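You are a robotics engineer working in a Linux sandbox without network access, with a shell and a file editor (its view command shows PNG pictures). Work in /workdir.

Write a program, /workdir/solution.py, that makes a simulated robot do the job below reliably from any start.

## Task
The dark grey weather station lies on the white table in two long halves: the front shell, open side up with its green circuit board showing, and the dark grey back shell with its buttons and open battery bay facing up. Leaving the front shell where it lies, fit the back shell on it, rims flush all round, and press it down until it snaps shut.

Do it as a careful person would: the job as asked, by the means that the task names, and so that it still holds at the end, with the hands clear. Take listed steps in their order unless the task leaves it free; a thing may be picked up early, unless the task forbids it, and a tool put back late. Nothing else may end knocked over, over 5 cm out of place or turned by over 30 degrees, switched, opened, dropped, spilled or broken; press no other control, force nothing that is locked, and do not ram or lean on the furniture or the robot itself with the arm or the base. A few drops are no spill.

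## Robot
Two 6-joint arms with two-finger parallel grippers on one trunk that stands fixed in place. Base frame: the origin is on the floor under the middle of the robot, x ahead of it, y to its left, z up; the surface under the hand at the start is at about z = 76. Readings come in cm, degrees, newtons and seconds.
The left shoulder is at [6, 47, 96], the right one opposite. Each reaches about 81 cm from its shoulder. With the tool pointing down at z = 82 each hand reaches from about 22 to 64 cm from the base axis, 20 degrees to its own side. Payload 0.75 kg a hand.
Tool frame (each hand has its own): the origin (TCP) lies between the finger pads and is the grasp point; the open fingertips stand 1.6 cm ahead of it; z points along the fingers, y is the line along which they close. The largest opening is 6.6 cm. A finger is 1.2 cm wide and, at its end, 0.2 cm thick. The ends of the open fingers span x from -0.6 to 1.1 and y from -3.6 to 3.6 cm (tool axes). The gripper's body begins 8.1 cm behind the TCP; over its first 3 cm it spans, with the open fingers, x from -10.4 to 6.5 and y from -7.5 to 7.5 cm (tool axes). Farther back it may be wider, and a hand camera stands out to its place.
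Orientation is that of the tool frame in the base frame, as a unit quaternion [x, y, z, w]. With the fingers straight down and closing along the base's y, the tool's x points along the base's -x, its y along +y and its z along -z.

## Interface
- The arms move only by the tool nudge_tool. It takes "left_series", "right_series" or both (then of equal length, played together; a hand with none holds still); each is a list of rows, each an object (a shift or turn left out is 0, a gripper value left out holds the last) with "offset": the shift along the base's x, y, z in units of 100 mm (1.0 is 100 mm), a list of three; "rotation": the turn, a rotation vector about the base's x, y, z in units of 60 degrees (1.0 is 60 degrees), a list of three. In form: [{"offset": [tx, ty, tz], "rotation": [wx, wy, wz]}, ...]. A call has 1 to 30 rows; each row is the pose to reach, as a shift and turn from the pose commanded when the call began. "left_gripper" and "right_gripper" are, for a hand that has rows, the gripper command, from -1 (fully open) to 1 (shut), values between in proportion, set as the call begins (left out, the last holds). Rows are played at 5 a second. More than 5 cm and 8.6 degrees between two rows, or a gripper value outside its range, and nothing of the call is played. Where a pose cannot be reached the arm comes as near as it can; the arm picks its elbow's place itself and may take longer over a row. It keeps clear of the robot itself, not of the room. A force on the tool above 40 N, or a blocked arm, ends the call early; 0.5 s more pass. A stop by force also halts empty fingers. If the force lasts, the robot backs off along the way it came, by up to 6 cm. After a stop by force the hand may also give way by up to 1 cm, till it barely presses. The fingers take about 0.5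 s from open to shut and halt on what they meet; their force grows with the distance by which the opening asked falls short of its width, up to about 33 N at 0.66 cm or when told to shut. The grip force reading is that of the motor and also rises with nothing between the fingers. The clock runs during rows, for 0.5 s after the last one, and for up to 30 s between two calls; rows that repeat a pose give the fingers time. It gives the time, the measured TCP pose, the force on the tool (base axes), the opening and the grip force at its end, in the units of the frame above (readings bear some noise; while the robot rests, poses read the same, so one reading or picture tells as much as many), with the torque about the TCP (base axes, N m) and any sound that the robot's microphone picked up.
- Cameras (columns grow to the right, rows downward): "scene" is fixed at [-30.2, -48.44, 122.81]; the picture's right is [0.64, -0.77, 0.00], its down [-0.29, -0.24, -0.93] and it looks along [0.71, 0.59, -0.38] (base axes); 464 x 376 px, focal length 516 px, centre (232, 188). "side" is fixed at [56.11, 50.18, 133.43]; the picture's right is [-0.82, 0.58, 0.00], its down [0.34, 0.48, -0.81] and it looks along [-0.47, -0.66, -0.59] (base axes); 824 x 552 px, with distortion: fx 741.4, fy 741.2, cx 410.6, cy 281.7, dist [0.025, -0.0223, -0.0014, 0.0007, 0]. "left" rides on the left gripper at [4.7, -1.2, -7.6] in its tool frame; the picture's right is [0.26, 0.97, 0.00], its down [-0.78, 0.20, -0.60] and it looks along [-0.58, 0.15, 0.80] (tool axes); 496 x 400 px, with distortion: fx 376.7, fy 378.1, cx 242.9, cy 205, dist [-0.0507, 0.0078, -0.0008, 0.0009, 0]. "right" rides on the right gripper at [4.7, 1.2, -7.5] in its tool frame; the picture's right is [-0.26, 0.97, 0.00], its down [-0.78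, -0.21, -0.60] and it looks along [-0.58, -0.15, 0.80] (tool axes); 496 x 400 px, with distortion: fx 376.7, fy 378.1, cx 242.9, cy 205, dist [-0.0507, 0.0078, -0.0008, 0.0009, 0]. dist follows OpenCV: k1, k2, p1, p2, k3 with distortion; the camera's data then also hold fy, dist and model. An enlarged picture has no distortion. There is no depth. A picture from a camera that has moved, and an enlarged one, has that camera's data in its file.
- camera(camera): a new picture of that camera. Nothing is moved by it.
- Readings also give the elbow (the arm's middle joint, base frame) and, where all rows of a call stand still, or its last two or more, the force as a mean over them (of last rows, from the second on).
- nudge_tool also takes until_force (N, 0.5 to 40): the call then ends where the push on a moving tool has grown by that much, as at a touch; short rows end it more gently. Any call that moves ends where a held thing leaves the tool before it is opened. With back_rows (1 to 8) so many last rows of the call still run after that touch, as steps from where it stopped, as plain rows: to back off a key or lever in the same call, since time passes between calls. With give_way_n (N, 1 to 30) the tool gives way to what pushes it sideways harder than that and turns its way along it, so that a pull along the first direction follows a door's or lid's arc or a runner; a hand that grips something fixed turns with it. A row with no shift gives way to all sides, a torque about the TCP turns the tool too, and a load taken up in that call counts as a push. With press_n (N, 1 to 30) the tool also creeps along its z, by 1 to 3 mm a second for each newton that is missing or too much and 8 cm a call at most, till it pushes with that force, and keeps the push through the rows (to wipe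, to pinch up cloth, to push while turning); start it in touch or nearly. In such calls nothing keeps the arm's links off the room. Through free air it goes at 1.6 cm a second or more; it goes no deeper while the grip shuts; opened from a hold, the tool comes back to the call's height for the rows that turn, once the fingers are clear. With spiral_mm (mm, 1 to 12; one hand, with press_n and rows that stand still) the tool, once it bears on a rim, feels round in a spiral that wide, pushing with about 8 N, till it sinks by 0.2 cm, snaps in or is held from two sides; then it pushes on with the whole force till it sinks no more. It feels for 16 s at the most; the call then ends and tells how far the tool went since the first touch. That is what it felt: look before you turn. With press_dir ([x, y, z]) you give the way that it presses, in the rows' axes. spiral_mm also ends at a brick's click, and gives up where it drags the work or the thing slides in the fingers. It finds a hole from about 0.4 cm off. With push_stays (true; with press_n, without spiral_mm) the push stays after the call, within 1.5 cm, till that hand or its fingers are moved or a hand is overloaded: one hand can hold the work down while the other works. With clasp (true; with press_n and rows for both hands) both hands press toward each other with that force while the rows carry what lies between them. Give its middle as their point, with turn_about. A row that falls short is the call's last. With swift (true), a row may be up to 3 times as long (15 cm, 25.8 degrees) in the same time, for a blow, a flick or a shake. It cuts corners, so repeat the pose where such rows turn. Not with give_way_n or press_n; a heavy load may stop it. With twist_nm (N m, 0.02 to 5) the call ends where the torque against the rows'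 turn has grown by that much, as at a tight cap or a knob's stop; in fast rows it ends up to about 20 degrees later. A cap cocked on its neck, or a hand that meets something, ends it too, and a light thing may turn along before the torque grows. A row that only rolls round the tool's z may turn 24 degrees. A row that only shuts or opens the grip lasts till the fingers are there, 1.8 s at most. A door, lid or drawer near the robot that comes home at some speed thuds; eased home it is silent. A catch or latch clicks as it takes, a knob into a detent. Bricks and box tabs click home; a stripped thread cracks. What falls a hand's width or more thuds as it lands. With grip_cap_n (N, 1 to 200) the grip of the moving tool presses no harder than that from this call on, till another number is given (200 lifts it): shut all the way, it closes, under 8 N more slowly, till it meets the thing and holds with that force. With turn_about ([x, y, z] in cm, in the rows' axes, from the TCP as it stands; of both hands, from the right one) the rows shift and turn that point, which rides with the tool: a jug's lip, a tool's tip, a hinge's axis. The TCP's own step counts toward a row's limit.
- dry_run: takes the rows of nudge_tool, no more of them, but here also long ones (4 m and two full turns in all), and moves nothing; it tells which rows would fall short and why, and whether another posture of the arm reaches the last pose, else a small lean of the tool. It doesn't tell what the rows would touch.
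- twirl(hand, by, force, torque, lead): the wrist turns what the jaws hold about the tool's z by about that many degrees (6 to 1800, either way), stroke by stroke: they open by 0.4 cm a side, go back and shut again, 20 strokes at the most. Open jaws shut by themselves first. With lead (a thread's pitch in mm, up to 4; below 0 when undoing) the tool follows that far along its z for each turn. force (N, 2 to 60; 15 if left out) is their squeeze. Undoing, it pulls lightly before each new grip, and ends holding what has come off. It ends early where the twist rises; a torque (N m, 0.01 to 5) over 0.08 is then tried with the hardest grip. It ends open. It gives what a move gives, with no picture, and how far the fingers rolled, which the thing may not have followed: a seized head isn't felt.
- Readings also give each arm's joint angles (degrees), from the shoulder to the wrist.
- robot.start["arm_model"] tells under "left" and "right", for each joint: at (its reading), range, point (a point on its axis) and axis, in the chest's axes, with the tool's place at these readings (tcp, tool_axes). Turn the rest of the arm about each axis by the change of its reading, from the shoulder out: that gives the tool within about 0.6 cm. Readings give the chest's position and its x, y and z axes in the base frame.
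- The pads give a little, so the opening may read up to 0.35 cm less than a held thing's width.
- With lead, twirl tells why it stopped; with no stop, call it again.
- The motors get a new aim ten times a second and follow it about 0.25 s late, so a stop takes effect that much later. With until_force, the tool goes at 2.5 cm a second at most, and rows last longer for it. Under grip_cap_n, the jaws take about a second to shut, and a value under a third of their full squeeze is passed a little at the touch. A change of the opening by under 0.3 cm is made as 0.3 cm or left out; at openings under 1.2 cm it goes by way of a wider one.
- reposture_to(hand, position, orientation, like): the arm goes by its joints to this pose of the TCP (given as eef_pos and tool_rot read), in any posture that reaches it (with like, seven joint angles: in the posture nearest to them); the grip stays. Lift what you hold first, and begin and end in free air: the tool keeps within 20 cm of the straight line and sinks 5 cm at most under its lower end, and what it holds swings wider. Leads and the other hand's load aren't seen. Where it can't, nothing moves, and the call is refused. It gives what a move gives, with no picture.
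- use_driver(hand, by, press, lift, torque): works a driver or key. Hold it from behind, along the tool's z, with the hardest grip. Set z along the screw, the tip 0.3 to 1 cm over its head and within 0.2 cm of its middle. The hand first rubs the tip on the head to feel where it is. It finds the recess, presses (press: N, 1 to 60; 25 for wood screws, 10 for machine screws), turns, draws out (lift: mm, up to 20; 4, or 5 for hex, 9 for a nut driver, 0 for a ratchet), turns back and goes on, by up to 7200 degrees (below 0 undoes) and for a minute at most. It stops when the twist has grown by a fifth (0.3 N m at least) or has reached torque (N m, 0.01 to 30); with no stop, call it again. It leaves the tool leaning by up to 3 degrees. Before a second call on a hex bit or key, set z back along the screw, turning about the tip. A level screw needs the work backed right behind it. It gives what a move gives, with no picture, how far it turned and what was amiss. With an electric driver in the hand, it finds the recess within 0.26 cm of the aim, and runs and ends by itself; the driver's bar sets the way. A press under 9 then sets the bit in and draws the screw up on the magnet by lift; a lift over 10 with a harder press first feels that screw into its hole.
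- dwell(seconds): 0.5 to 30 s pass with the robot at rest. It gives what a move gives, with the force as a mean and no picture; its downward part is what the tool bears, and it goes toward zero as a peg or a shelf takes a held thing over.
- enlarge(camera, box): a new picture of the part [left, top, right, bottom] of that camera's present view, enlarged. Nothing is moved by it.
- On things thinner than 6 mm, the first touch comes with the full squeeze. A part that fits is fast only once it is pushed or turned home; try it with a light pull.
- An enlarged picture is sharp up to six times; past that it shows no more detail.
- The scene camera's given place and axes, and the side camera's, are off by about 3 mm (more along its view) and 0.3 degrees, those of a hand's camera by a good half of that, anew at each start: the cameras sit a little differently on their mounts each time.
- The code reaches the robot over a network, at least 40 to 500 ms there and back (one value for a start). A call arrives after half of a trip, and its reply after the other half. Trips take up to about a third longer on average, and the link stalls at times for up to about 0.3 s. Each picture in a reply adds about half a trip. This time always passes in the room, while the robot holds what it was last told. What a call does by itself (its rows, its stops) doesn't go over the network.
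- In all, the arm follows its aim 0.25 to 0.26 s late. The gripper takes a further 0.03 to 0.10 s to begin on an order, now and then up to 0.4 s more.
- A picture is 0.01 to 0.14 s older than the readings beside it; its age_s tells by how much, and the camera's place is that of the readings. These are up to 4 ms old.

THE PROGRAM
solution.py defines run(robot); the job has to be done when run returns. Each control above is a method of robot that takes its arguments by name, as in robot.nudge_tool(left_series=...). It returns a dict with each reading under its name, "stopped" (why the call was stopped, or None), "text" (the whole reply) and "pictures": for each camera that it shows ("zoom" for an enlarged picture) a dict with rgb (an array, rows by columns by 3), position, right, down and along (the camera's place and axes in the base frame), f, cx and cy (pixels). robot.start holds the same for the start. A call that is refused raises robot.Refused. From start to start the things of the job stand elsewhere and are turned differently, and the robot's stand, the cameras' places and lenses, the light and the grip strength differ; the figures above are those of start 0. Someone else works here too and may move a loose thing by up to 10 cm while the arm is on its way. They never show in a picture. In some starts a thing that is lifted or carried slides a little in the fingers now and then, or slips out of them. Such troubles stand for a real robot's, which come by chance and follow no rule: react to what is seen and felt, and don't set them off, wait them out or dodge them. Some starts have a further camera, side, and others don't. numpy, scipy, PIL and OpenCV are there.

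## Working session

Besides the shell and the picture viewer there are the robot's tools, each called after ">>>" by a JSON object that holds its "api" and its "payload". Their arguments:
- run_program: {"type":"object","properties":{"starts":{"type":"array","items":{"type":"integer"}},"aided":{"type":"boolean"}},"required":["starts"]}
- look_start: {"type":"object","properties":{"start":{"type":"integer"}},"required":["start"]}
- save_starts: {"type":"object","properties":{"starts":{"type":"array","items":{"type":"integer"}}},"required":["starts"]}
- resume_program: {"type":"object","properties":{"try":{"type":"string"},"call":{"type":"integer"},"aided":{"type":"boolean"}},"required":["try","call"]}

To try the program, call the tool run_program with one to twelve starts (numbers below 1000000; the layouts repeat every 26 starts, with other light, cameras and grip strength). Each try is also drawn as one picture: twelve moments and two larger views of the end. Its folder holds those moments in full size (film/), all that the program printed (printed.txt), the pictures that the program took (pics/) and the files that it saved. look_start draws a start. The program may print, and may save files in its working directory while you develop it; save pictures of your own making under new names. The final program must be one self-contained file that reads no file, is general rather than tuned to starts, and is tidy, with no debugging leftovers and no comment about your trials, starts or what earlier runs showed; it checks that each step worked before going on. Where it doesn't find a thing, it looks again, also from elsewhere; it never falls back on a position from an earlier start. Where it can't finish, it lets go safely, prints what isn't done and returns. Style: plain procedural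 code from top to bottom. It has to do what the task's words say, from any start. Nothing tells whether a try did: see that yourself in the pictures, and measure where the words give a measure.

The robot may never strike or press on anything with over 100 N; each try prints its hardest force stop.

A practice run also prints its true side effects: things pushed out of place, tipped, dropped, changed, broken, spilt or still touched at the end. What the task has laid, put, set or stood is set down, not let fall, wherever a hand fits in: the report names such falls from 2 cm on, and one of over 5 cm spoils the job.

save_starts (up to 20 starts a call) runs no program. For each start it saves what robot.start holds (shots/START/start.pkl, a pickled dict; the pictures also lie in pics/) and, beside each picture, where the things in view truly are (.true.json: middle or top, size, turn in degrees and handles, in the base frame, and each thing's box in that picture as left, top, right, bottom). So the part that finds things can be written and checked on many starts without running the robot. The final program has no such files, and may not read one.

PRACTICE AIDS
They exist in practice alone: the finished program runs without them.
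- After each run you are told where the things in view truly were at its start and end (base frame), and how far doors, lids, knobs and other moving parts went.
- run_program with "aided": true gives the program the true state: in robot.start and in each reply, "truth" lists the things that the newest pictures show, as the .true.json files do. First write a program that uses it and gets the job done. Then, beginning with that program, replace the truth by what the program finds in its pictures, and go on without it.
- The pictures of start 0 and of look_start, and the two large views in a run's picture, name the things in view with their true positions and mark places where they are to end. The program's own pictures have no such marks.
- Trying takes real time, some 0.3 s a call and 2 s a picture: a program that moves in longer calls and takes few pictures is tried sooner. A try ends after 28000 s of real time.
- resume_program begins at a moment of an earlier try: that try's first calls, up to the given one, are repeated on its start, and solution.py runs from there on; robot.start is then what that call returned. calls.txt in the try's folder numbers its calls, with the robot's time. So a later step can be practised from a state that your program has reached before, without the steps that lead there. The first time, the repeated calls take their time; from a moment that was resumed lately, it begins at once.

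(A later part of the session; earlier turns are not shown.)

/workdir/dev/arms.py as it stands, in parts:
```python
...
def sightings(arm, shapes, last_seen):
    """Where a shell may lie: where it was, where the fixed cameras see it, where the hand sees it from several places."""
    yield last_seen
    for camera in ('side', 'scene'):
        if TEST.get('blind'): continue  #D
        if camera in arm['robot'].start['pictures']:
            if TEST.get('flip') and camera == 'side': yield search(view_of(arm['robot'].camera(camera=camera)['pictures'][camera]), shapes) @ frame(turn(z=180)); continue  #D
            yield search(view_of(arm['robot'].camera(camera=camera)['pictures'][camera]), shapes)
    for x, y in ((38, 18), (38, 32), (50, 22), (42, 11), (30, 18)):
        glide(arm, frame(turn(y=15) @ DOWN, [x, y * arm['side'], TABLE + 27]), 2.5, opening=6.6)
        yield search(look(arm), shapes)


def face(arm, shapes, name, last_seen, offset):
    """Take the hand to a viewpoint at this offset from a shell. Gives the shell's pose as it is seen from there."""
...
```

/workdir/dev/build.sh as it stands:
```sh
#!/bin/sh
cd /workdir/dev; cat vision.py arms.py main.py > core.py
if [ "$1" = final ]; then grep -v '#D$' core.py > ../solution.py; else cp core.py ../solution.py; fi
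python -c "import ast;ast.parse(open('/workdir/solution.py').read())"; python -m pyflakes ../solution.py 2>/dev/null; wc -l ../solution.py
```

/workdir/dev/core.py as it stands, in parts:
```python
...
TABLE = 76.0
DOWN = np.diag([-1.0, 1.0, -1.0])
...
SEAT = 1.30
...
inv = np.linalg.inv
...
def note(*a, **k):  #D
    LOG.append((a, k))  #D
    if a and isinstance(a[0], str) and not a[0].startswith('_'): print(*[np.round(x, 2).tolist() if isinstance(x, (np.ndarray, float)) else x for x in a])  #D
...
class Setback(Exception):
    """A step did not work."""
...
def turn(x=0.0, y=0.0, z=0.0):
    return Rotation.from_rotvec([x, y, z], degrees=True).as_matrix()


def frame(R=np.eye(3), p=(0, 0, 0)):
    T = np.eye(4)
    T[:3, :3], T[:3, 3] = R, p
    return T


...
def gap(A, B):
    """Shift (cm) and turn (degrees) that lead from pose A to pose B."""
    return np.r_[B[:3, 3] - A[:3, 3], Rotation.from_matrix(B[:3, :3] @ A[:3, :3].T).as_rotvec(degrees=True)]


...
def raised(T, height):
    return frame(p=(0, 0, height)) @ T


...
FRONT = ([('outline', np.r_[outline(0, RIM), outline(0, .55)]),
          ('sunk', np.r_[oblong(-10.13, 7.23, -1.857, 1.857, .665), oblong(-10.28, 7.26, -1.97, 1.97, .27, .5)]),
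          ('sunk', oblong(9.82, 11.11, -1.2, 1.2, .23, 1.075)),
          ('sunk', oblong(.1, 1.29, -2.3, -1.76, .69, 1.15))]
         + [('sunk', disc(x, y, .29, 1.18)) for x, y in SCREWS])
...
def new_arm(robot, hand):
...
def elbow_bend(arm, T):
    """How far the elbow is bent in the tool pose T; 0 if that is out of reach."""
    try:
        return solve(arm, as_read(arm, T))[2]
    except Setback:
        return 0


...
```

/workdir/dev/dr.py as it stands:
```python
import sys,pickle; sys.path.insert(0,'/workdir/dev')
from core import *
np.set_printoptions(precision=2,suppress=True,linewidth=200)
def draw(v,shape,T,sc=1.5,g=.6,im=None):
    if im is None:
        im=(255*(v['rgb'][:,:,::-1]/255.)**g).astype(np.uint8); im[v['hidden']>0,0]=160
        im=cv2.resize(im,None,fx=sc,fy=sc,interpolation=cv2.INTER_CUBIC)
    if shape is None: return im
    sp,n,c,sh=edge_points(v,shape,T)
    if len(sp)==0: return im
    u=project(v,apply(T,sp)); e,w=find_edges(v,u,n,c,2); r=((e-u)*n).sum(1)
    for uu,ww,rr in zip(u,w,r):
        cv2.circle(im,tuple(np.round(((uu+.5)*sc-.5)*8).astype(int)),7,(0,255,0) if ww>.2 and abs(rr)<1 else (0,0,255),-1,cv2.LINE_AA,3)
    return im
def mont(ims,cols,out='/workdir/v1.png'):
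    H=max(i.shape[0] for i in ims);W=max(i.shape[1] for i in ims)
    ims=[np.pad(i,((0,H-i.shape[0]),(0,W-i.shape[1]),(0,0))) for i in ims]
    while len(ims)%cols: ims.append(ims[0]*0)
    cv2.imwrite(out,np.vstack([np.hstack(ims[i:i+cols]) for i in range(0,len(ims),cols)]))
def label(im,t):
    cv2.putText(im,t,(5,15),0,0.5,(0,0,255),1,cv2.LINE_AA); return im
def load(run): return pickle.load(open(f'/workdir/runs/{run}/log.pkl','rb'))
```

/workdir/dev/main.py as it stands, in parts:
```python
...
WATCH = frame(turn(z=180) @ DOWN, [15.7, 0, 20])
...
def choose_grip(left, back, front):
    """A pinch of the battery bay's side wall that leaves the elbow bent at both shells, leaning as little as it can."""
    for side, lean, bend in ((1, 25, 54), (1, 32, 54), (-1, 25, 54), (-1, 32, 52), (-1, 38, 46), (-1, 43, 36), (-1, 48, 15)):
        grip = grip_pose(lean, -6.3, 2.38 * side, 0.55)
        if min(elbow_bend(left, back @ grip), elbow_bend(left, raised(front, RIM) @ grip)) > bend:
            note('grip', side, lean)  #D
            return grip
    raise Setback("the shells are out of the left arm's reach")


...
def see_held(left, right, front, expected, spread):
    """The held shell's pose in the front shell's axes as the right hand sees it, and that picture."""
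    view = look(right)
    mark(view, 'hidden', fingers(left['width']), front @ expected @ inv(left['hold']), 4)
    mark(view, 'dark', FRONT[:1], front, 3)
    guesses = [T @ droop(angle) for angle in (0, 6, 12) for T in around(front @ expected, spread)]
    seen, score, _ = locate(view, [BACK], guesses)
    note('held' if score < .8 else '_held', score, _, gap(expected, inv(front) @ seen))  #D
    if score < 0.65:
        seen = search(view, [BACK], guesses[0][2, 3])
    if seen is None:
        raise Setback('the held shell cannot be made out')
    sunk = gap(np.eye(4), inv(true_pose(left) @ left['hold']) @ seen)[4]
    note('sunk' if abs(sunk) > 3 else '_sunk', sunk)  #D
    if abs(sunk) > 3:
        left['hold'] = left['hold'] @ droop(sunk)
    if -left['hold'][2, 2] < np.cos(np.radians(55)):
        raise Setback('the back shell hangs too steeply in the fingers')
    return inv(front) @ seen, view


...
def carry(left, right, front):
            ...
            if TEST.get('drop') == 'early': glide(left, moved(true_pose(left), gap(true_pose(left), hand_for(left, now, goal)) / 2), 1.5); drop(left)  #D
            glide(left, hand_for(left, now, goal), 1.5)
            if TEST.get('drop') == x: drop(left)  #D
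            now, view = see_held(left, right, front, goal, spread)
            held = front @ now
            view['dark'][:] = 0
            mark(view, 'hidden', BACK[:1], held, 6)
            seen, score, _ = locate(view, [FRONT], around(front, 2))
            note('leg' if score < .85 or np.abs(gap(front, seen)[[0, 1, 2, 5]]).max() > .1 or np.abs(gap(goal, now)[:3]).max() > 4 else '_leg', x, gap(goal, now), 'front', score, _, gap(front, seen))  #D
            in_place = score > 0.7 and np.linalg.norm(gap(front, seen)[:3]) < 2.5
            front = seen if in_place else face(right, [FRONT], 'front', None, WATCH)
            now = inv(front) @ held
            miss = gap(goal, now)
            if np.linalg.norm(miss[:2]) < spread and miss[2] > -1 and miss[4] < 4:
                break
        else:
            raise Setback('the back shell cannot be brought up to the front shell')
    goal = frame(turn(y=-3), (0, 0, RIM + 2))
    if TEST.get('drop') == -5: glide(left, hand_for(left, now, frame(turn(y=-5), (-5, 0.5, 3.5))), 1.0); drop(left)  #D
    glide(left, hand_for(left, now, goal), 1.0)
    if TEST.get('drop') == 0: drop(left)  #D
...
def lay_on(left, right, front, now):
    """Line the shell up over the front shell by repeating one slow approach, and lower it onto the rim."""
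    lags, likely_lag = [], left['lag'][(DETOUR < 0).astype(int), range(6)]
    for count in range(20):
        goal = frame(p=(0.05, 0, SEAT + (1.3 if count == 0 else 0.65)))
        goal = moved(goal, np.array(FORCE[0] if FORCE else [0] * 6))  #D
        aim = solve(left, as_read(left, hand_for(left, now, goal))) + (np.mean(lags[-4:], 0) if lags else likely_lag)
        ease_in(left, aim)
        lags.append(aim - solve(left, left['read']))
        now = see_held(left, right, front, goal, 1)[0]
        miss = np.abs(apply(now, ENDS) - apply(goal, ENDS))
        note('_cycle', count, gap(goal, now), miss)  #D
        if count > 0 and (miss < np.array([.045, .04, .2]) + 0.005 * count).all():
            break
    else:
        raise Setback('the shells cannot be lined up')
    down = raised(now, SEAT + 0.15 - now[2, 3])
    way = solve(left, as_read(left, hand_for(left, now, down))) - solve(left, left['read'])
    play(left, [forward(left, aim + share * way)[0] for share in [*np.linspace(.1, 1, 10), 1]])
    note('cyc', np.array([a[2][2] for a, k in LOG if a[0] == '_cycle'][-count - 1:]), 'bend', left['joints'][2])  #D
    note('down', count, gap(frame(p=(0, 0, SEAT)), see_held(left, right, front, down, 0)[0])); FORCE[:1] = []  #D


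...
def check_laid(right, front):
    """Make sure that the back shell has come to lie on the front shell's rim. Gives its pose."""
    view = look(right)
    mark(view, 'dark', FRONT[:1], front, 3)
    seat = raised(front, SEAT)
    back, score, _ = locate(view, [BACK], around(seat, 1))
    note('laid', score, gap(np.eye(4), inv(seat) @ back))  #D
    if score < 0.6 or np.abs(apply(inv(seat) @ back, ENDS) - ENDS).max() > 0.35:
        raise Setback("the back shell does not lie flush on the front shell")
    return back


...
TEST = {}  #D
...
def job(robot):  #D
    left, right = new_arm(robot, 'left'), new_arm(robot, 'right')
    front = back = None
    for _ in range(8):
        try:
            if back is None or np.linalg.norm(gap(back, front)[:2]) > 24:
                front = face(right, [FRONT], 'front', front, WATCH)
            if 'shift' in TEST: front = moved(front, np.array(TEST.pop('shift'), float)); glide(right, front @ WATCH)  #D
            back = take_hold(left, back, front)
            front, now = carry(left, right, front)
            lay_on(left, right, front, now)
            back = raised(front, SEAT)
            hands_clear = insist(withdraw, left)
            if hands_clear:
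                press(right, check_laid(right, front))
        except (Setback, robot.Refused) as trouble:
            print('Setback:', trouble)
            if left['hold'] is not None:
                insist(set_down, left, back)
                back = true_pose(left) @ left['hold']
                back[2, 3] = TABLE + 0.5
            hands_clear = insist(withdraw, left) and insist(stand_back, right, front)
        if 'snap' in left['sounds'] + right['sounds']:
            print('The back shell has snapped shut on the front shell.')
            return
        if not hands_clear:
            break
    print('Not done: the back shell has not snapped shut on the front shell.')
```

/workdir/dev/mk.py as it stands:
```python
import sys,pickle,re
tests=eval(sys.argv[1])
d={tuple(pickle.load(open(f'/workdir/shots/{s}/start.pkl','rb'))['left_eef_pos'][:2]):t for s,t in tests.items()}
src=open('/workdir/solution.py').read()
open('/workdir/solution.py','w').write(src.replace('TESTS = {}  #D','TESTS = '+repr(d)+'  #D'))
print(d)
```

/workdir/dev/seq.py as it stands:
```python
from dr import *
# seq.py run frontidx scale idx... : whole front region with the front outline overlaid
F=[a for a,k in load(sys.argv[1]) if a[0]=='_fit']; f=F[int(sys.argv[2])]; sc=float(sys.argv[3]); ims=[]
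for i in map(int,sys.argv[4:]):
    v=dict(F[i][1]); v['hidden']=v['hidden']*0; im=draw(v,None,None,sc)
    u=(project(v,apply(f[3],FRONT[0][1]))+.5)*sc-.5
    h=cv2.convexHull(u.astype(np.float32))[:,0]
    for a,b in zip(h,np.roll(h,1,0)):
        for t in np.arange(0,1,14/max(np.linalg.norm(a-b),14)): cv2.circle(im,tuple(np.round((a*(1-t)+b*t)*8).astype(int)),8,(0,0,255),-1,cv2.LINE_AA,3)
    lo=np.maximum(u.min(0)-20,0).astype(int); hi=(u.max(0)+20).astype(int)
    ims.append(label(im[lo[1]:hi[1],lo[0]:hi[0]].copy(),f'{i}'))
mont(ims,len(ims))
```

>>> {"api": "run_program", "payload": {"starts": [12,13,14,24,25]}}

```text
start 12: the program ran to its end; ended at 169 s after 78 calls; force stops 0; side effects: none; picture: runs/034_start12/film.png
truly, at the start (base frame, cm): grey station front shell middle [34.8, -13.2, 76.7], turned -89.0 degrees; grey station channel button middle [36.8, 15.5, 77.7], slid to -0.0 (shut 0.0, open 0.1); grey station unit button middle [35.6, 15.5, 77.8], slid to -0.0 (shut 0.0, open 0.1); grey station hour button middle [34.4, 15.5, 77.8], slid to -0.0 (shut 0.0, open 0.1); grey station alarm button middle [33.2, 15.5, 77.8], slid to -0.0 (shut 0.0, open 0.1); grey station back shell middle [35.0, 20.0, 77.0], turned -90.0 degrees; grey station second battery slot spring middle [34.3, 24.4, 77.0], slid to -0.0 (shut 0.0, open 0.2); grey station first battery slot spring middle [35.8, 29.3, 77.0], slid to -0.0 (shut 0.0, open 0.2); cross-head screwdriver middle [53.0, 19.5, 76.9], turned -70.0 degrees; plastic pry tool middle [48.8, 5.9, 76.3], turned -94.0 degrees; sensor channel switch middle [62.4, 32.4, 78.9], slid to 0.0 (shut 0.0, open 1.6); sensor send button middle [65.2, 29.1, 78.7], slid to -0.0 (shut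 0.0, open 0.1); outdoor sensor middle [63.5, 33.5, 77.3], turned -82.0 degrees; sensor cover middle [63.0, 37.1, 78.6], turned -82.0 degrees; tester button middle [50.4, 48.4, 78.4], slid to -0.0 (shut 0.0, open 0.1); weather station stand middle [67.8, 12.4, 78.9], turned -134.0 degrees
truly, at the end (base frame, cm): grey station front shell middle [35.0, -12.8, 76.7], turned -89.0 degrees; grey station back shell middle [35.0, -12.8, 78.2], turned -89.0 degrees; grey station channel button middle [36.8, -17.3, 78.9], slid to -0.0 (shut 0.0, open 0.1); grey station unit button middle [35.6, -17.3, 78.9], slid to -0.0 (shut 0.0, open 0.1); grey station hour button middle [34.4, -17.3, 78.9], slid to -0.0 (shut 0.0, open 0.1); grey station second battery slot spring middle [34.1, -8.4, 78.1], slid to -0.0 (shut 0.0, open 0.2); grey station alarm button middle [33.2, -17.3, 78.9], slid to -0.0 (shut 0.0, open 0.1); cross-head screwdriver middle [53.0, 19.5, 76.9], turned -70.0 degrees; circuit brush middle [48.8, -30.3, 76.9], turned 86.0 degrees; plastic pry tool middle [48.8, 5.9, 76.3], turned -94.0 degrees; sensor channel switch middle [62.4, 32.4, 78.9], slid to 0.0 (shut 0.0, open 1.6); sensor cover middle [63.0, 37.1, 78.6], turned -82.0 degrees; outdoor sensor middle [63.5, 33.5, 77.3], turned -82.0 degrees; sensor send button middle [65.2, 29.1, 78.7], slid to -0.0 (shut 0.0, open 0.1); stand cord middle [56.6, -35.8, 76.5]; grey station battery cover middle [72.6, -20.9, 76.2], turned -154.0 degrees
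truly, parts that move: grey station channel button slides from 0 (shut) to 1 (open) mm: -0 at the start, -0 to -0 on the way, -0 at the end; grey station unit button slides from 0 (shut) to 1 (open) mm: -0 at the start, -0 to -0 on the way, -0 at the end; grey station hour button slides from 0 (shut) to 1 (open) mm: -0 at the start, -0 to -0 on the way, -0 at the end; grey station alarm button slides from 0 (shut) to 1 (open) mm: -0 at the start, -0 to -0 on the way, -0 at the end; grey station second battery slot spring slides from 0 (shut) to 2 (open) mm: -0 at the start, -0 to -0 on the way, -0 at the end; grey station first battery slot spring slides from 0 (shut) to 2 (open) mm: -0 at the start, -0 to -0 on the way, -0 at the end; sensor channel switch slides from 0 (shut) to 16 (open) mm: 0 at the start, 0 to 0 on the way, 0 at the end; sensor send button slides from 0 (shut) to 1 (open) mm: -0 at the start, -0 to -0 on the way, -0 at the end
{'shift': [7, -6, 0, 0, 0, 10]}
face back 0.98 1.0 [-0.07, -0.36, 0.07, -1.13, -0.34, -0.36]
grip -1 38
held 0.75 0.9 [-0.22, -0.89, -1.45, -0.15, 0.6, -6.08]
leg -19 [-0.22, -0.89, -1.45, -0.15, 0.6, -6.08] front 0.24 0.84 [-1.19, 1.96, 0.04, -1.75, 0.73, -6.13]
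Setback: a pose is out of the right arm's reach
face front 0.25 1.0 [6.28, 9.88, 0.15, -0.61, -0.74, 10.35]
face front 0.98 1.0 [-0.29, 0.4, -0.29, -0.52, 0.67, -0.11]
grip 1 25
cyc [-0.2, 0.24, 0.06, -0.1, -0.18] bend 62.8
down 4 [-0.04, -0.04, 0.17, -0.08, 0.34, -0.2]
laid 0.99 [-0.04, -0.06, 0.05, -0.14, 0.09, -0.08]
heard right snap
press 12 [0.34, 0.45, 0.19]
The back shell has snapped shut on the front shell.

start 13: the program ran to its end; ended at 181 s after 76 calls; force stops 0; side effects: none; picture: runs/034_start13/film.png
truly, at the start (base frame, cm): grey station front shell middle [36.6, -13.1, 76.7], turned -86.0 degrees; grey station back shell middle [35.0, 15.0, 77.0], turned -90.0 degrees; grey station channel button middle [36.8, 10.5, 77.7], slid to -0.0 (shut 0.0, open 0.1); grey station unit button middle [35.6, 10.5, 77.8], slid to -0.0 (shut 0.0, open 0.1); grey station hour button middle [34.4, 10.5, 77.8], slid to -0.0 (shut 0.0, open 0.1); grey station first battery slot spring middle [35.8, 24.3, 77.0], slid to -0.0 (shut 0.0, open 0.2); grey station alarm button middle [33.2, 10.5, 77.8], slid to -0.0 (shut 0.0, open 0.1); grey station talk button middle [37.4, -24.9, 76.8], slid to -0.0 (shut 0.0, open 0.1); cross-head screwdriver middle [53.0, 14.5, 76.9], turned -70.0 degrees; plastic pry tool middle [48.8, 0.9, 76.3], turned -94.0 degrees; circuit brush middle [48.8, -35.3, 76.9], turned 86.0 degrees; sensor channel switch middle [62.4, 27.4, 78.9], slid to 0.0 (shut 0.0, open 1.6); sensor send button middle [65.2, 24.1, 78.7], slid to -0.0 (shut 0.0, open 0.1); tester button middle [50.4, 43.4, 78.4], slid to -0.0 (shut 0.0, open 0.1); outdoor sensor middle [63.5, 28.5, 77.3], turned -82.0 degrees; sensor cover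 middle [63.0, 32.1, 78.6], turned -82.0 degrees
truly, at the end (base frame, cm): grey station front shell middle [36.9, -12.7, 76.7], turned -86.0 degrees; grey station back shell middle [36.9, -12.7, 78.2], turned -86.0 degrees; grey station hour button middle [36.6, -17.2, 78.9], slid to -0.0 (shut 0.0, open 0.1); grey station alarm button middle [35.4, -17.3, 78.9], slid to -0.0 (shut 0.0, open 0.1); grey station unit button middle [37.8, -17.2, 78.9], slid to -0.0 (shut 0.0, open 0.1); grey station channel button middle [39.0, -17.1, 78.9], slid to -0.0 (shut 0.0, open 0.1); grey station first battery slot spring middle [37.0, -3.3, 78.1], slid to -0.0 (shut 0.0, open 0.2); grey station talk button middle [37.6, -24.5, 76.7], slid to -0.0 (shut 0.0, open 0.1); plastic pry tool middle [48.8, 0.9, 76.3], turned -94.0 degrees; cross-head screwdriver middle [53.0, 14.5, 76.9], turned -70.0 degrees; circuit brush middle [48.8, -35.3, 76.9], turned 86.0 degrees; sensor channel switch middle [62.4, 27.4, 78.9], slid to 0.0 (shut 0.0, open 1.6); sensor cover middle [63.0, 32.1, 78.6], turned -82.0 degrees; outdoor sensor middle [63.5, 28.5, 77.3], turned -82.0 degrees; sensor send button middle [65.2, 24.1, 78.7], slid to -0.0 (shut 0.0, open 0.1); alkaline battery middle [51.8, 58.5, 77.1], turned 5.0 degrees
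truly, parts that move: grey station channel button slides from 0 (shut) to 1 (open) mm: -0 at the start, -0 to -0 on the way, -0 at the end; grey station unit button slides from 0 (shut) to 1 (open) mm: -0 at the start, -0 to -0 on the way, -0 at the end; grey station hour button slides from 0 (shut) to 1 (open) mm: -0 at the start, -0 to -0 on the way, -0 at the end; grey station first battery slot spring slides from 0 (shut) to 2 (open) mm: -0 at the start, -0 to -0 on the way, -0 at the end; grey station alarm button slides from 0 (shut) to 1 (open) mm: -0 at the start, -0 to -0 on the way, -0 at the end; grey station talk button slides from 0 (shut) to 1 (open) mm: -0 at the start, -0 to -0 on the way, -0 at the end; sensor channel switch slides from 0 (shut) to 16 (open) mm: 0 at the start, 0 to 0 on the way, 0 at the end; sensor send button slides from 0 (shut) to 1 (open) mm: -0 at the start, -0 to -0 on the way, -0 at the end
{'shift': [0, -9, 0, 0, 0, -15]}
grip -1 43
held 0.77 0.87 [0.76, -3.28, -1.11, -0.7, 0.05, 0.73]
leg -19 [0.76, -3.28, -1.11, -0.7, 0.05, 0.73] front 0.38 0.7 [-0.3, 4.42, 1.31, -0.34, 0.66, 14.86]
Setback: a pose is out of the right arm's reach
face front 0.15 1.0 [9.01, -4.99, 0.22, 0.29, 0.08, -15.0]
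face front 0.98 1.0 [-0.2, -0.54, 0.01, -1.32, -0.25, -0.09]
grip 1 25
cyc [-0.28, 0.26, 0.07, -0.03, 0.14, -0.16] bend 62.2
down 5 [-0.03, 0.0, 0.21, -0.23, 0.28, -0.11]
laid 0.98 [-0.05, -0.03, 0.1, -0.63, -0.05, -0.08]
heard right snap
press 23 [-0.23, -0.15, -0.44]
The back shell has snapped shut on the front shell.

start 14: the program ran to its end; ended at 110 s after 47 calls; force stops 0; side effects: none; picture: runs/034_start14/film.png
truly, at the start (base frame, cm): grey station front shell middle [43.0, -10.9, 76.7], turned -91.0 degrees; grey station alarm button middle [43.2, 20.5, 77.8], slid to -0.0 (shut 0.0, open 0.1); grey station hour button middle [44.4, 20.5, 77.8], slid to -0.0 (shut 0.0, open 0.1); grey station unit button middle [45.6, 20.5, 77.8], slid to -0.0 (shut 0.0, open 0.1); grey station channel button middle [46.8, 20.5, 77.7], slid to -0.0 (shut 0.0, open 0.1); grey station back shell middle [45.0, 25.0, 77.0], turned -90.0 degrees; grey station second battery slot spring middle [44.3, 29.4, 77.0], slid to -0.0 (shut 0.0, open 0.2); grey station first battery slot spring middle [45.8, 34.3, 77.0], slid to -0.0 (shut 0.0, open 0.2); plastic pry tool middle [58.8, 10.9, 76.3], turned -94.0 degrees; cross-head screwdriver middle [63.0, 24.5, 76.9], turned -70.0 degrees; stand adapter plug middle [68.0, -75.3, 89.0], turned 180.0 degrees; battery charger plug middle [77.5, -75.8, 89.0], turned 180.0 degrees; sensor channel switch middle [72.4, 37.4, 78.9], slid to 0.0 (shut 0.0, open 1.6); charger start button middle [72.3, -48.5, 78.8], slid to -0.0 (shut 0.0, open 0.1); battery charger cord middle [77.0, -66.1, 77.9]
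truly, at the end (base frame, cm): grey station front shell middle [43.3, -10.5, 76.7], turned -91.0 degrees; grey station back shell middle [43.3, -10.5, 78.2], turned -91.0 degrees; grey station hour button middle [42.7, -15.0, 78.9], slid to -0.0 (shut 0.0, open 0.1); grey station unit button middle [43.9, -15.0, 78.9], slid to -0.0 (shut 0.0, open 0.1); grey station channel button middle [45.1, -15.0, 78.9], slid to -0.0 (shut 0.0, open 0.1); grey station first battery slot spring middle [44.2, -1.2, 78.1], slid to -0.0 (shut 0.0, open 0.2); circuit brush middle [58.8, -25.3, 76.9], turned 86.0 degrees; cross-head screwdriver middle [63.0, 24.5, 76.9], turned -70.0 degrees; plastic pry tool middle [58.8, 10.9, 76.3], turned -94.0 degrees; tester button middle [60.4, 53.4, 78.4], slid to -0.0 (shut 0.0, open 0.1); stand cord middle [66.6, -30.8, 76.5]; outdoor sensor middle [73.5, 38.5, 77.3], turned -82.0 degrees; sensor send button middle [75.2, 34.1, 78.7], slid to -0.0 (shut 0.0, open 0.1); sensor cover middle [73.0, 42.1, 78.6], turned -82.0 degrees; battery tester middle [62.0, 56.5, 77.1], turned -96.0 degrees; weather station stand middle [77.8, 17.4, 78.9], turned -134.0 degrees
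truly, parts that move: grey station alarm button slides from 0 (shut) to 1 (open) mm: -0 at the start, -0 to -0 on the way, -0 at the end; grey station hour button slides from 0 (shut) to 1 (open) mm: -0 at the start, -0 to -0 on the way, -0 at the end; grey station unit button slides from 0 (shut) to 1 (open) mm: -0 at the start, -0 to -0 on the way, -0 at the end; grey station channel button slides from 0 (shut) to 1 (open) mm: -0 at the start, -0 to -0 on the way, -0 at the end; grey station second battery slot spring slides from 0 (shut) to 2 (open) mm: -0 at the start, -0 to -0 on the way, -0 at the end; grey station first battery slot spring slides from 0 (shut) to 2 (open) mm: -0 at the start, -0 to -0 on the way, -0 at the end; sensor channel switch slides from 0 (shut) to 16 (open) mm: 0 at the start, 0 to 0 on the way, 0 at the end; charger start button slides from 0 (shut) to 1 (open) mm: -0 at the start, -0 to -0 on the way, -0 at the end
{'shift': [-8, 4, 0, 0, 0, 0]}
grip 1 25
held 0.74 0.89 [-0.8, -3.26, -0.78, 0.15, 0.53, -3.33]
leg -19 [-0.8, -3.26, -0.78, 0.15, 0.53, -3.33] front 0.32 1.0 [3.94, 0.19, -5.44, 0.9, -3.97, -3.29]
cyc [-0.35, 0.4, 0.15] bend 41.3
down 2 [0.03, 0.02, 0.22, 0.15, -0.25, -0.35]
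laid 0.98 [0.03, -0.0, 0.15, -0.11, -0.05, -0.19]
heard right snap
press 23 [0.02, -0.17, -0.4]
The back shell has snapped shut on the front shell.

start 24: the program ran to its end; ended at 176 s after 85 calls; force stops 0; side effects: none; picture: runs/034_start24/film.png
truly, at the start (base frame, cm): grey station front shell middle [41.9, -11.4, 76.7], turned -83.0 degrees; grey station talk button middle [43.3, -23.2, 76.8], slid to -0.0 (shut 0.0, open 0.1); grey station alarm button middle [38.2, 15.5, 77.8], slid to -0.0 (shut 0.0, open 0.1); grey station hour button middle [39.4, 15.5, 77.8], slid to -0.0 (shut 0.0, open 0.1); grey station back shell middle [40.0, 20.0, 77.0], turned -90.0 degrees; grey station unit button middle [40.6, 15.5, 77.8], slid to -0.0 (shut 0.0, open 0.1); grey station second battery slot spring middle [39.3, 24.4, 77.0], slid to -0.0 (shut 0.0, open 0.2); grey station channel button middle [41.8, 15.5, 77.7], slid to -0.0 (shut 0.0, open 0.1); grey station first battery slot spring middle [40.8, 29.3, 77.0], slid to -0.0 (shut 0.0, open 0.2); circuit brush middle [53.8, -30.3, 76.9], turned 86.0 degrees; plastic pry tool middle [53.8, 5.9, 76.3], turned -94.0 degrees; cross-head screwdriver middle [58.0, 19.5, 76.9], turned -70.0 degrees; stand cord middle [61.6, -35.8, 76.5]; sensor channel switch middle [67.4, 32.4, 78.9], slid to 0.0 (shut 0.0, open 1.6); screw tray middle [72.0, -33.5, 76.8], turned -95.0 degrees; grey station battery cover middle [77.6, -20.9, 76.2], turned -154.0 degrees
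truly, at the end (base frame, cm): grey station front shell middle [42.4, -8.9, 76.7], turned -84.0 degrees; grey station back shell middle [42.4, -8.9, 78.2], turned -84.0 degrees; grey station unit button middle [43.5, -13.3, 78.9], slid to -0.0 (shut 0.0, open 0.1); grey station hour button middle [42.3, -13.5, 78.9], slid to -0.0 (shut 0.0, open 0.1); grey station channel button middle [44.7, -13.2, 78.9], slid to -0.0 (shut 0.0, open 0.1); grey station alarm button middle [41.1, -13.6, 78.9], slid to -0.0 (shut 0.0, open 0.1); grey station second battery slot spring middle [41.1, -4.6, 78.1], slid to -0.0 (shut 0.0, open 0.2); grey station first battery slot spring middle [42.1, 0.5, 78.1], slid to -0.0 (shut 0.0, open 0.2); grey station talk button middle [43.7, -20.7, 76.7], slid to -0.0 (shut 0.0, open 0.1); plastic pry tool middle [53.8, 5.9, 76.3], turned -94.0 degrees; cross-head screwdriver middle [58.0, 19.5, 76.9], turned -70.0 degrees; circuit brush middle [53.8, -30.3, 76.9], turned 86.0 degrees; battery tester middle [57.0, 51.5, 77.1], turned -96.0 degrees; stand cord middle [61.6, -35.8, 76.5]; screw tray middle [72.0, -33.5, 76.8], turned -95.0 degrees; alkaline battery middle [56.8, 63.5, 77.1], turned 5.0 degrees
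truly, parts that move: grey station talk button slides from 0 (shut) to 1 (open) mm: -0 at the start, -0 to -0 on the way, -0 at the end; grey station alarm button slides from 0 (shut) to 1 (open) mm: -0 at the start, -0 to -0 on the way, -0 at the end; grey station hour button slides from 0 (shut) to 1 (open) mm: -0 at the start, -0 to -0 on the way, -0 at the end; grey station unit button slides from 0 (shut) to 1 (open) mm: -0 at the start, -0 to -0 on the way, -0 at the end; grey station second battery slot spring slides from 0 (shut) to 2 (open) mm: -0 at the start, -0 to -0 on the way, -0 at the end; grey station channel button slides from 0 (shut) to 1 (open) mm: -0 at the start, -0 to -0 on the way, -0 at the end; grey station first battery slot spring slides from 0 (shut) to 2 (open) mm: -0 at the start, -0 to -0 on the way, -0 at the end; sensor channel switch slides from 0 (shut) to 16 (open) mm: 0 at the start, 0 to 0 on the way, 0 at the end
{'flip': 1}
face back 0.37 1.0 [32.15, -0.07, -0.68, -2.03, 2.65, -176.71]
grip 1 32
cyc [-0.14, -0.05, -0.01, -0.04, -0.04] bend 61.1
down 4 [-0.12, 0.03, 0.1, -0.06, 0.3, -0.29]
laid 0.91 [0.23, 0.12, 0.39, 1.33, -0.66, -0.41]
Setback: the back shell does not lie flush on the front shell
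grip 1 32
leg -19 [0.18, 0.85, 1.07, -1.59, 0.73, 2.79] front 0.99 0.95 [0.22, 1.97, 0.06, 0.19, -0.04, -0.21]
sunk 4.57
cyc [-0.3, -0.08, 0.1, -0.08] bend 71.5
down 3 [-0.08, 0.03, 0.07, 0.09, 0.17, -0.11]
laid 0.98 [-0.09, 0.02, 0.04, 0.4, 0.21, -0.11]
heard right snap
press 23 [0.06, 0.09, -0.52]
The back shell has snapped shut on the front shell.

start 25: the program ran to its end; ended at 99 s after 51 calls; force stops 0; side effects: none; picture: runs/034_start25/film.png
truly, at the start (base frame, cm): grey station front shell middle [38.1, -15.1, 76.7], turned -89.0 degrees; grey station alarm button middle [38.2, 15.5, 77.8], slid to -0.0 (shut 0.0, open 0.1); grey station hour button middle [39.4, 15.5, 77.8], slid to -0.0 (shut 0.0, open 0.1); grey station unit button middle [40.6, 15.5, 77.8], slid to -0.0 (shut 0.0, open 0.1); grey station back shell middle [40.0, 20.0, 77.0], turned -90.0 degrees; grey station channel button middle [41.8, 15.5, 77.7], slid to -0.0 (shut 0.0, open 0.1); grey station second battery slot spring middle [39.3, 24.4, 77.0], slid to -0.0 (shut 0.0, open 0.2); grey station first battery slot spring middle [40.8, 29.4, 77.0], slid to -0.0 (shut 0.0, open 0.2); cross-head screwdriver middle [58.0, 19.5, 76.9], turned -70.0 degrees; plastic pry tool middle [53.8, 5.9, 76.3], turned -94.0 degrees; grey station talk button middle [38.3, -26.9, 76.8], slid to -0.0 (shut 0.0, open 0.1); sensor channel switch middle [67.4, 32.4, 78.9], slid to 0.0 (shut 0.0, open 1.6); circuit brush middle [53.8, -30.2, 76.9], turned 86.0 degrees; sensor send button middle [70.2, 29.1, 78.7], slid to -0.0 (shut 0.0, open 0.1); tester button middle [55.4, 48.5, 78.4], slid to -0.0 (shut 0.0, open 0.1); outdoor sensor middle [68.5, 33.5, 77.3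], turned -82.0 degrees
truly, at the end (base frame, cm): grey station front shell middle [38.3, -14.9, 76.7], turned -89.0 degrees; grey station back shell middle [38.3, -14.9, 78.2], turned -89.0 degrees; grey station second battery slot spring middle [37.4, -10.5, 78.1], slid to -0.0 (shut 0.0, open 0.2); grey station channel button middle [40.1, -19.4, 78.9], slid to -0.0 (shut 0.0, open 0.1); grey station unit button middle [38.9, -19.4, 78.9], slid to -0.0 (shut 0.0, open 0.1); grey station hour button middle [37.7, -19.5, 78.9], slid to -0.0 (shut 0.0, open 0.1); grey station alarm button middle [36.5, -19.5, 78.9], slid to -0.0 (shut 0.0, open 0.1); grey station first battery slot spring middle [38.8, -5.6, 78.1], slid to -0.0 (shut 0.0, open 0.2); grey station talk button middle [38.5, -26.8, 76.7], slid to -0.0 (shut 0.0, open 0.1); circuit brush middle [53.8, -30.2, 76.9], turned 86.0 degrees; cross-head screwdriver middle [58.0, 19.5, 76.9], turned -70.0 degrees; plastic pry tool middle [53.8, 5.9, 76.3], turned -94.0 degrees; stand cord middle [61.6, -35.7, 76.5]; battery tester middle [57.0, 51.5, 77.1], turned -96.0 degrees; sensor cover middle [68.0, 37.1, 78.6], turned -82.0 degrees; outdoor sensor middle [68.5, 33.5, 77.3], turned -82.0 degrees
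truly, parts that move: grey station alarm button slides from 0 (shut) to 1 (open) mm: -0 at the start, -0 to -0 on the way, -0 at the end; grey station hour button slides from 0 (shut) to 1 (open) mm: -0 at the start, -0 to -0 on the way, -0 at the end; grey station unit button slides from 0 (shut) to 1 (open) mm: -0 at the start, -0 to -0 on the way, -0 at the end; grey station channel button slides from 0 (shut) to 1 (open) mm: -0 at the start, -0 to -0 on the way, -0 at the end; grey station second battery slot spring slides from 0 (shut) to 2 (open) mm: -0 at the start, -0 to -0 on the way, -0 at the end; grey station first battery slot spring slides from 0 (shut) to 2 (open) mm: -0 at the start, -0 to -0 on the way, -0 at the end; grey station talk button slides from 0 (shut) to 1 (open) mm: -0 at the start, -0 to -0 on the way, -0 at the end; sensor channel switch slides from 0 (shut) to 16 (open) mm: 0 at the start, 0 to 0 on the way, 0 at the end
{'shift': [-2, 2.5, 0, 0, 0, 8]}
grip 1 25
leg -19 [-0.69, 2.45, 0.18, -1.63, 1.56, -2.52] front 0.97 1.0 [1.85, -2.5, 0.0, 0.06, -0.05, -8.0]
sunk 4.08
sunk 4.61
cyc [-0.59, -0.06, -0.0, -0.47, -0.04, -0.21, -0.04] bend 54.3
down 6 [-0.06, 0.02, 0.16, 0.35, 0.33, 0.08]
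laid 0.99 [-0.06, -0.0, 0.09, 0.19, 0.44, 0.14]
heard right snap
press 12 [0.23, 0.44, 0.06]
The back shell has snapped shut on the front shell.
```

```bash
cd /workdir/dev; python - <<'E'
from dr import *
L=load('034_start24'); i=0; on=False
for a,k in L:
    if a[0]=='grip': on=True
    if a[0]=='_fit':
        if on: print(i,len(a[2]),round(a[4],2),end=' | ')
        i+=1
    elif on and a[0] in('_cycle','down','_leg','leg','face','_face','laid'): print(a[0],a[2] if a[0] in('_cycle','down') else '')
    elif on and a[0]=='_play' and a[1]=='left':
        r=a[4];h='left'; print('    play',len(a[2]),a[3],a[2][-1][:3,3],r[h+'_eef_pos'],r[h+'_force'],r[h+'_grip_width'])
    if a[0]=='leg': break
class R: pass
r=R(); r.start=pickle.load(open('/workdir/shots/12/start.pkl','rb')); right=new_arm(r,'right')
for x, y in ((38, 18), (38, 32), (50, 22), (42, 11), (30, 18),(46,22),(44,22)):
    print(x,y,[round(elbow_bend(right,frame(turn(y=t) @ DOWN, [x, -y, TABLE + 27]))) for t in (15,0,-15)])
E
```

```text
    play 15 None [41.66 26.14 82.07] [41.16, 26.42, 82.38] [-9.5, 4.0, 5.7] 6.6
50 24 0.91 |     play 5 3.4 [42.65 25.97 80.06] [42.1, 26.17, 80.45] [-9.2, 4.1, 6.2] 3.4
51 24 0.9 |     play 5 None [42.58 26.14 77.7 ] [42.18, 26.16, 78.21] [-3.8, 1.1, 5.8] 3.4
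52 24 0.91 |     play 5 0 [42.58 26.14 77.7 ] [42.27, 26.19, 78.19] [-2.6, 1.8, 6.1] 1.67
    play 7 None [43.05 25.97 81.38] [42.16, 26.38, 80.07] [-1.1, -1.1, -10.1] 1.63
    play 8 None [42.59 26.67 79.83] [42.57, 26.77, 80.28] [1.3, -1.5, 3.5] 1.63
    play 11 None [41.68 14.12 80.88] [41.33, 14.52, 80.97] [-7.6, 6.8, 4.3] 1.63
53 24 0.93 | 54 10 0.99 | _leg 
    play 7 None [41.7   6.73 80.7 ] [41.27, 7.22, 80.68] [-9.3, 8.9, 5.2] 1.63
55 24 0.92 | 56 10 0.99 | _leg 
    play 15 None [42.72 -5.75 81.1 ] [42.48, -5.21, 80.77] [-14.3, 15.8, 2.3] 1.63
57 24 0.97 |     play 16 None [43.56 -5.25 80.56] [43.21, -5.1, 80.64] [1.9, -1.8, 4.0] 1.63
58 24 0.98 | _cycle [ 0.1  -0.21 -0.14  0.88 -0.19 -0.96]
    play 16 None [43.7  -5.11 80.04] [43.28, -5.01, 80.06] [0.1, -0.2, 4.4] 1.63
59 24 0.98 | _cycle [ 0.05 -0.08 -0.05 -0.23  0.11  0.26]
    play 16 None [43.76 -5.08 80.06] [43.33, -4.95, 80.09] [1.8, -2.3, 4.5] 1.63
60 24 0.98 | _cycle [ 0.   -0.03 -0.01 -0.27  0.03  0.1 ]
    play 16 None [43.76 -5.07 80.06] [43.45, -4.96, 80.04] [0.2, -0.2, 4.7] 1.63
61 24 0.99 | _cycle [-0.    0.1  -0.04 -0.11 -0.03 -0.18]
    play 16 None [43.7  -5.09 80.06] [43.33, -4.92, 80.03] [-3.0, 2.4, 3.3] 1.63
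62 24 0.99 | _cycle [-0.02  0.   -0.04 -0.25 -0.16 -0.1 ]
    play 11 None [43.71 -5.08 79.6 ] [43.35, -4.8, 79.53] [-2.1, 2.5, 5.8] 1.63
63 24 0.99 | down [-0.12  0.03  0.1  -0.06  0.3  -0.29]
    play 5 3.4 [43.71 -5.08 79.6 ] [43.36, -4.8, 79.5] [-4.4, 4.8, 5.2] 3.43
    play 9 None [43.94 -5.49 86.87] [43.41, -4.82, 83.77] [0.0, -0.9, -8.3] 3.43
    play 25 6.6 [43.5  29.92 95.42] [43.45, 29.89, 94.65] [10.9, -2.9, -4.9] 6.6
64 24 0.91 | laid 
    play 5 6.6 [43.64 29.8  93.81] [43.5, 29.92, 94.39] [0.2, 1.2, 5.3] 6.6
    play 13 6.6 [40.41  4.04 90.02] [40.34, 4.42, 90.0] [-12.0, 14.2, -1.7] 6.6
65 24 0.73 | 66 24 0.78 | 67 23 0.93 | _face 
    play 14 None [43.18 -5.84 84.  ] [42.93, -5.22, 83.79] [-13.2, 15.7, 3.2] 6.6
68 24 0.78 | 69 24 0.77 | 70 23 0.94 |     play 5 3.4 [43.56 -4.69 80.84] [43.26, -4.56, 81.07] [1.7, -3.9, 5.6] 3.4
71 24 0.65 | 72 24 0.65 | 73 23 0.86 |     play 5 3.4 [44.08 -5.79 84.4 ] [43.6, -5.01, 81.77] [4.3, -2.9, -5.4] 3.4
74 24 0.66 | 75 24 0.66 | 76 23 0.84 |     play 5 None [43.18 -5.09 79.01] [43.15, -4.81, 79.23] [-6.9, 9.1, 4.6] 3.4
77 24 0.97 |     play 5 None [43.74 -5.03 79.59] [43.31, -4.8, 79.42] [-11.9, 11.5, 2.7] 3.4
78 24 0.82 | 79 24 0.8 | 80 23 0.93 |     play 5 0 [43.74 -5.03 79.59] [43.37, -4.75, 79.39] [-10.6, 10.7, 1.8] 1.63
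    play 7 None [44.06 -5.35 84.88] [43.3, -4.56, 81.4] [0.8, -1.8, -10.7] 1.63
    play 8 None [43.93 -4.84 84.15] [43.24, -4.2, 81.14] [17.1, -17.0, -8.4] 1.63
    play 15 None [41.95 13.84 83.16] [41.49, 14.14, 81.74] [11.3, -8.1, -9.9] 1.63
81 24 0.97 | 82 10 0.99 | leg 
38 18 [65, 77, 88]
38 32 [87, 97, 107]
50 22 [0, 49, 69]
42 11 [0, 47, 64]
30 18 [84, 91, 100]
46 22 [45, 64, 79]
44 22 [54, 70, 83]
```

```bash
cd /workdir/dev; python seq.py 034_start24 56 1.5 57 58 59 60 61 62 63 64
```

```text
(no output)
```

View /workdir/v1.png

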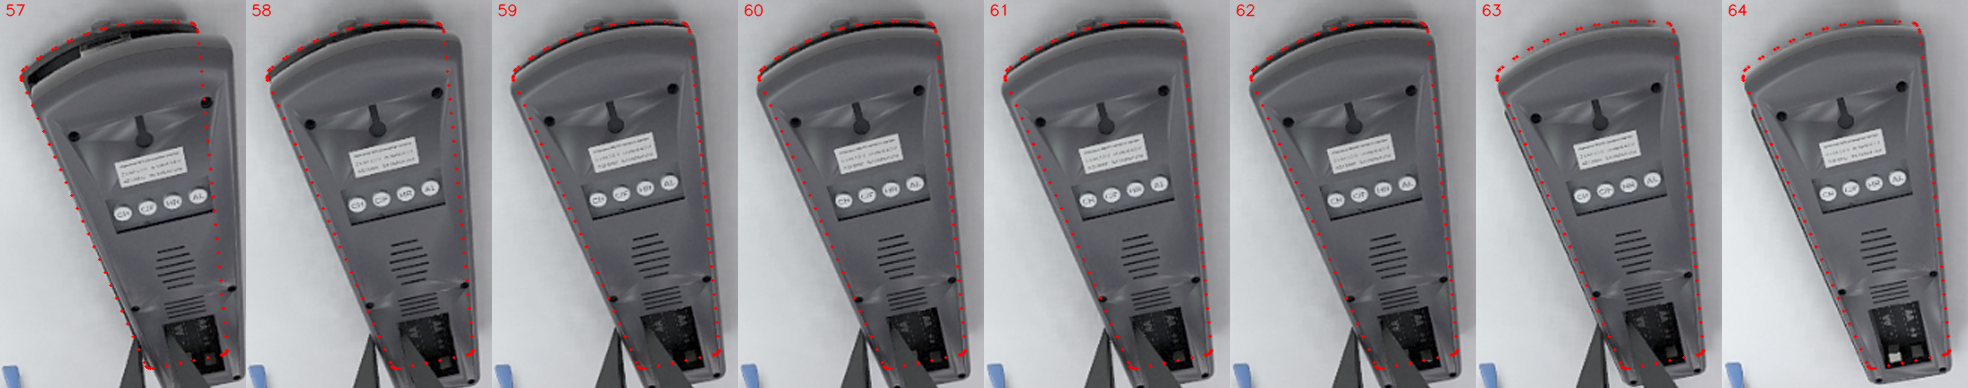

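```bash
cd /workdir/dev; python - <<'E'
a=open('arms.py').read()
a=a.replace("((38, 18), (38, 32), (50, 22), (42, 11), (30, 18))","((38, 18), (38, 32), (44, 22), (34, 11), (28, 22))")
open('arms.py','w').write(a)
m=open('main.py').read()
m=m.replace("""            in_place = score > 0.7 and np.linalg.norm(gap(front, seen)[:3]) < 2.5
            front = seen if in_place else face(right, [FRONT], 'front', None, WATCH)
            now = inv(front) @ held
""","""            if score < 0.7 or np.linalg.norm(gap(front, seen)[:3]) > 3.5:
                raise Setback('the front shell is no longer where it was')
            front, now = seen, inv(seen) @ held
""")
m=m.replace("goal = frame(p=(0.05, 0, SEAT + (1.3 if count == 0 else 0.65)))","goal = frame(p=(0.05, 0, SEAT + (1.3 if count == 0 else 0.65)))\n        if 'h' in TEST and count: goal = frame(p=(TEST['h'][2], 0, SEAT + TEST['h'][0]))  #D")
m=m.replace("    down = raised(now, SEAT + 0.15 - now[2, 3])\n","    down = raised(now, SEAT + 0.15 - now[2, 3])\n    if 'h' in TEST: down = raised(now, SEAT + TEST['h'][1] - now[2, 3]) if TEST['h'][1] else now  #D\n")
m=m.replace("""            if hands_clear:
""","""            if TEST.get('lays', 0) > _: check_laid(right, front); continue  #D
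            if hands_clear:
""")
m=m.replace("note('cyc',","note('_cyc',").replace("note('grip', side","note('_grip', side").replace("note('down'","note('_down'").replace("note('laid'","note('_laid'").replace("note('sunk' if abs(sunk) > 3 else '_sunk'","note('_sunk'")
m=m.replace("note('leg' if score < .85 or np.abs(gap(front, seen)[[0, 1, 2, 5]]).max() > .1 or np.abs(gap(goal, now)[:3]).max() > 4 else '_leg'","note('_leg'")
open('main.py','w').write(m)
E
cat > ly.py <<'E'
from dr import *
import glob
for r in sys.argv[1:]:
  for d in sorted(glob.glob(f'/workdir/runs/{r}*')):
    print(d.split('/')[-1]); new=False; s=''
    for a,k in pickle.load(open(d+'/log.pkl','rb')):
        if a[0]=='_cyc': s=f'  n={len(a[1])} lo={a[1][1:].min():.2f}'
        if a[0]=='_down': s+=' down '+' '.join('%5.2f'%x for x in a[2])
        if a[0]=='_laid': s+=' | laid '+' '.join('%5.2f'%x for x in a[2]); new=True
        if a[0]=='_leg' and new: print(s,'| front',' '.join('%5.2f'%x for x in a[6][[0,1,5]])); new=False
    print(s)
E
./build.sh; python mk.py "{0:{'lays':6,'h':(.85,.4,.05)},3:{'lays':6,'h':(.85,.4,.05)},16:{'lays':6,'h':(.85,.4,.05)},4:{'lays':6,'h':(.75,0,0)},7:{'lays':6,'h':(.75,0,0)},21:{'lays':6,'h':(.75,0,0)}}"
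```

```text
744 ../solution.py
{(33.75, 10.83): {'lays': 6, 'h': (0.85, 0.4, 0.05)}, (33.07, 12.86): {'lays': 6, 'h': (0.85, 0.4, 0.05)}, (31.87, 15.49): {'lays': 6, 'h': (0.85, 0.4, 0.05)}, (32.56, 13.87): {'lays': 6, 'h': (0.75, 0, 0)}, (33.58, 11.28): {'lays': 6, 'h': (0.75, 0, 0)}, (33.01, 12.82): {'lays': 6, 'h': (0.75, 0, 0)}}
```

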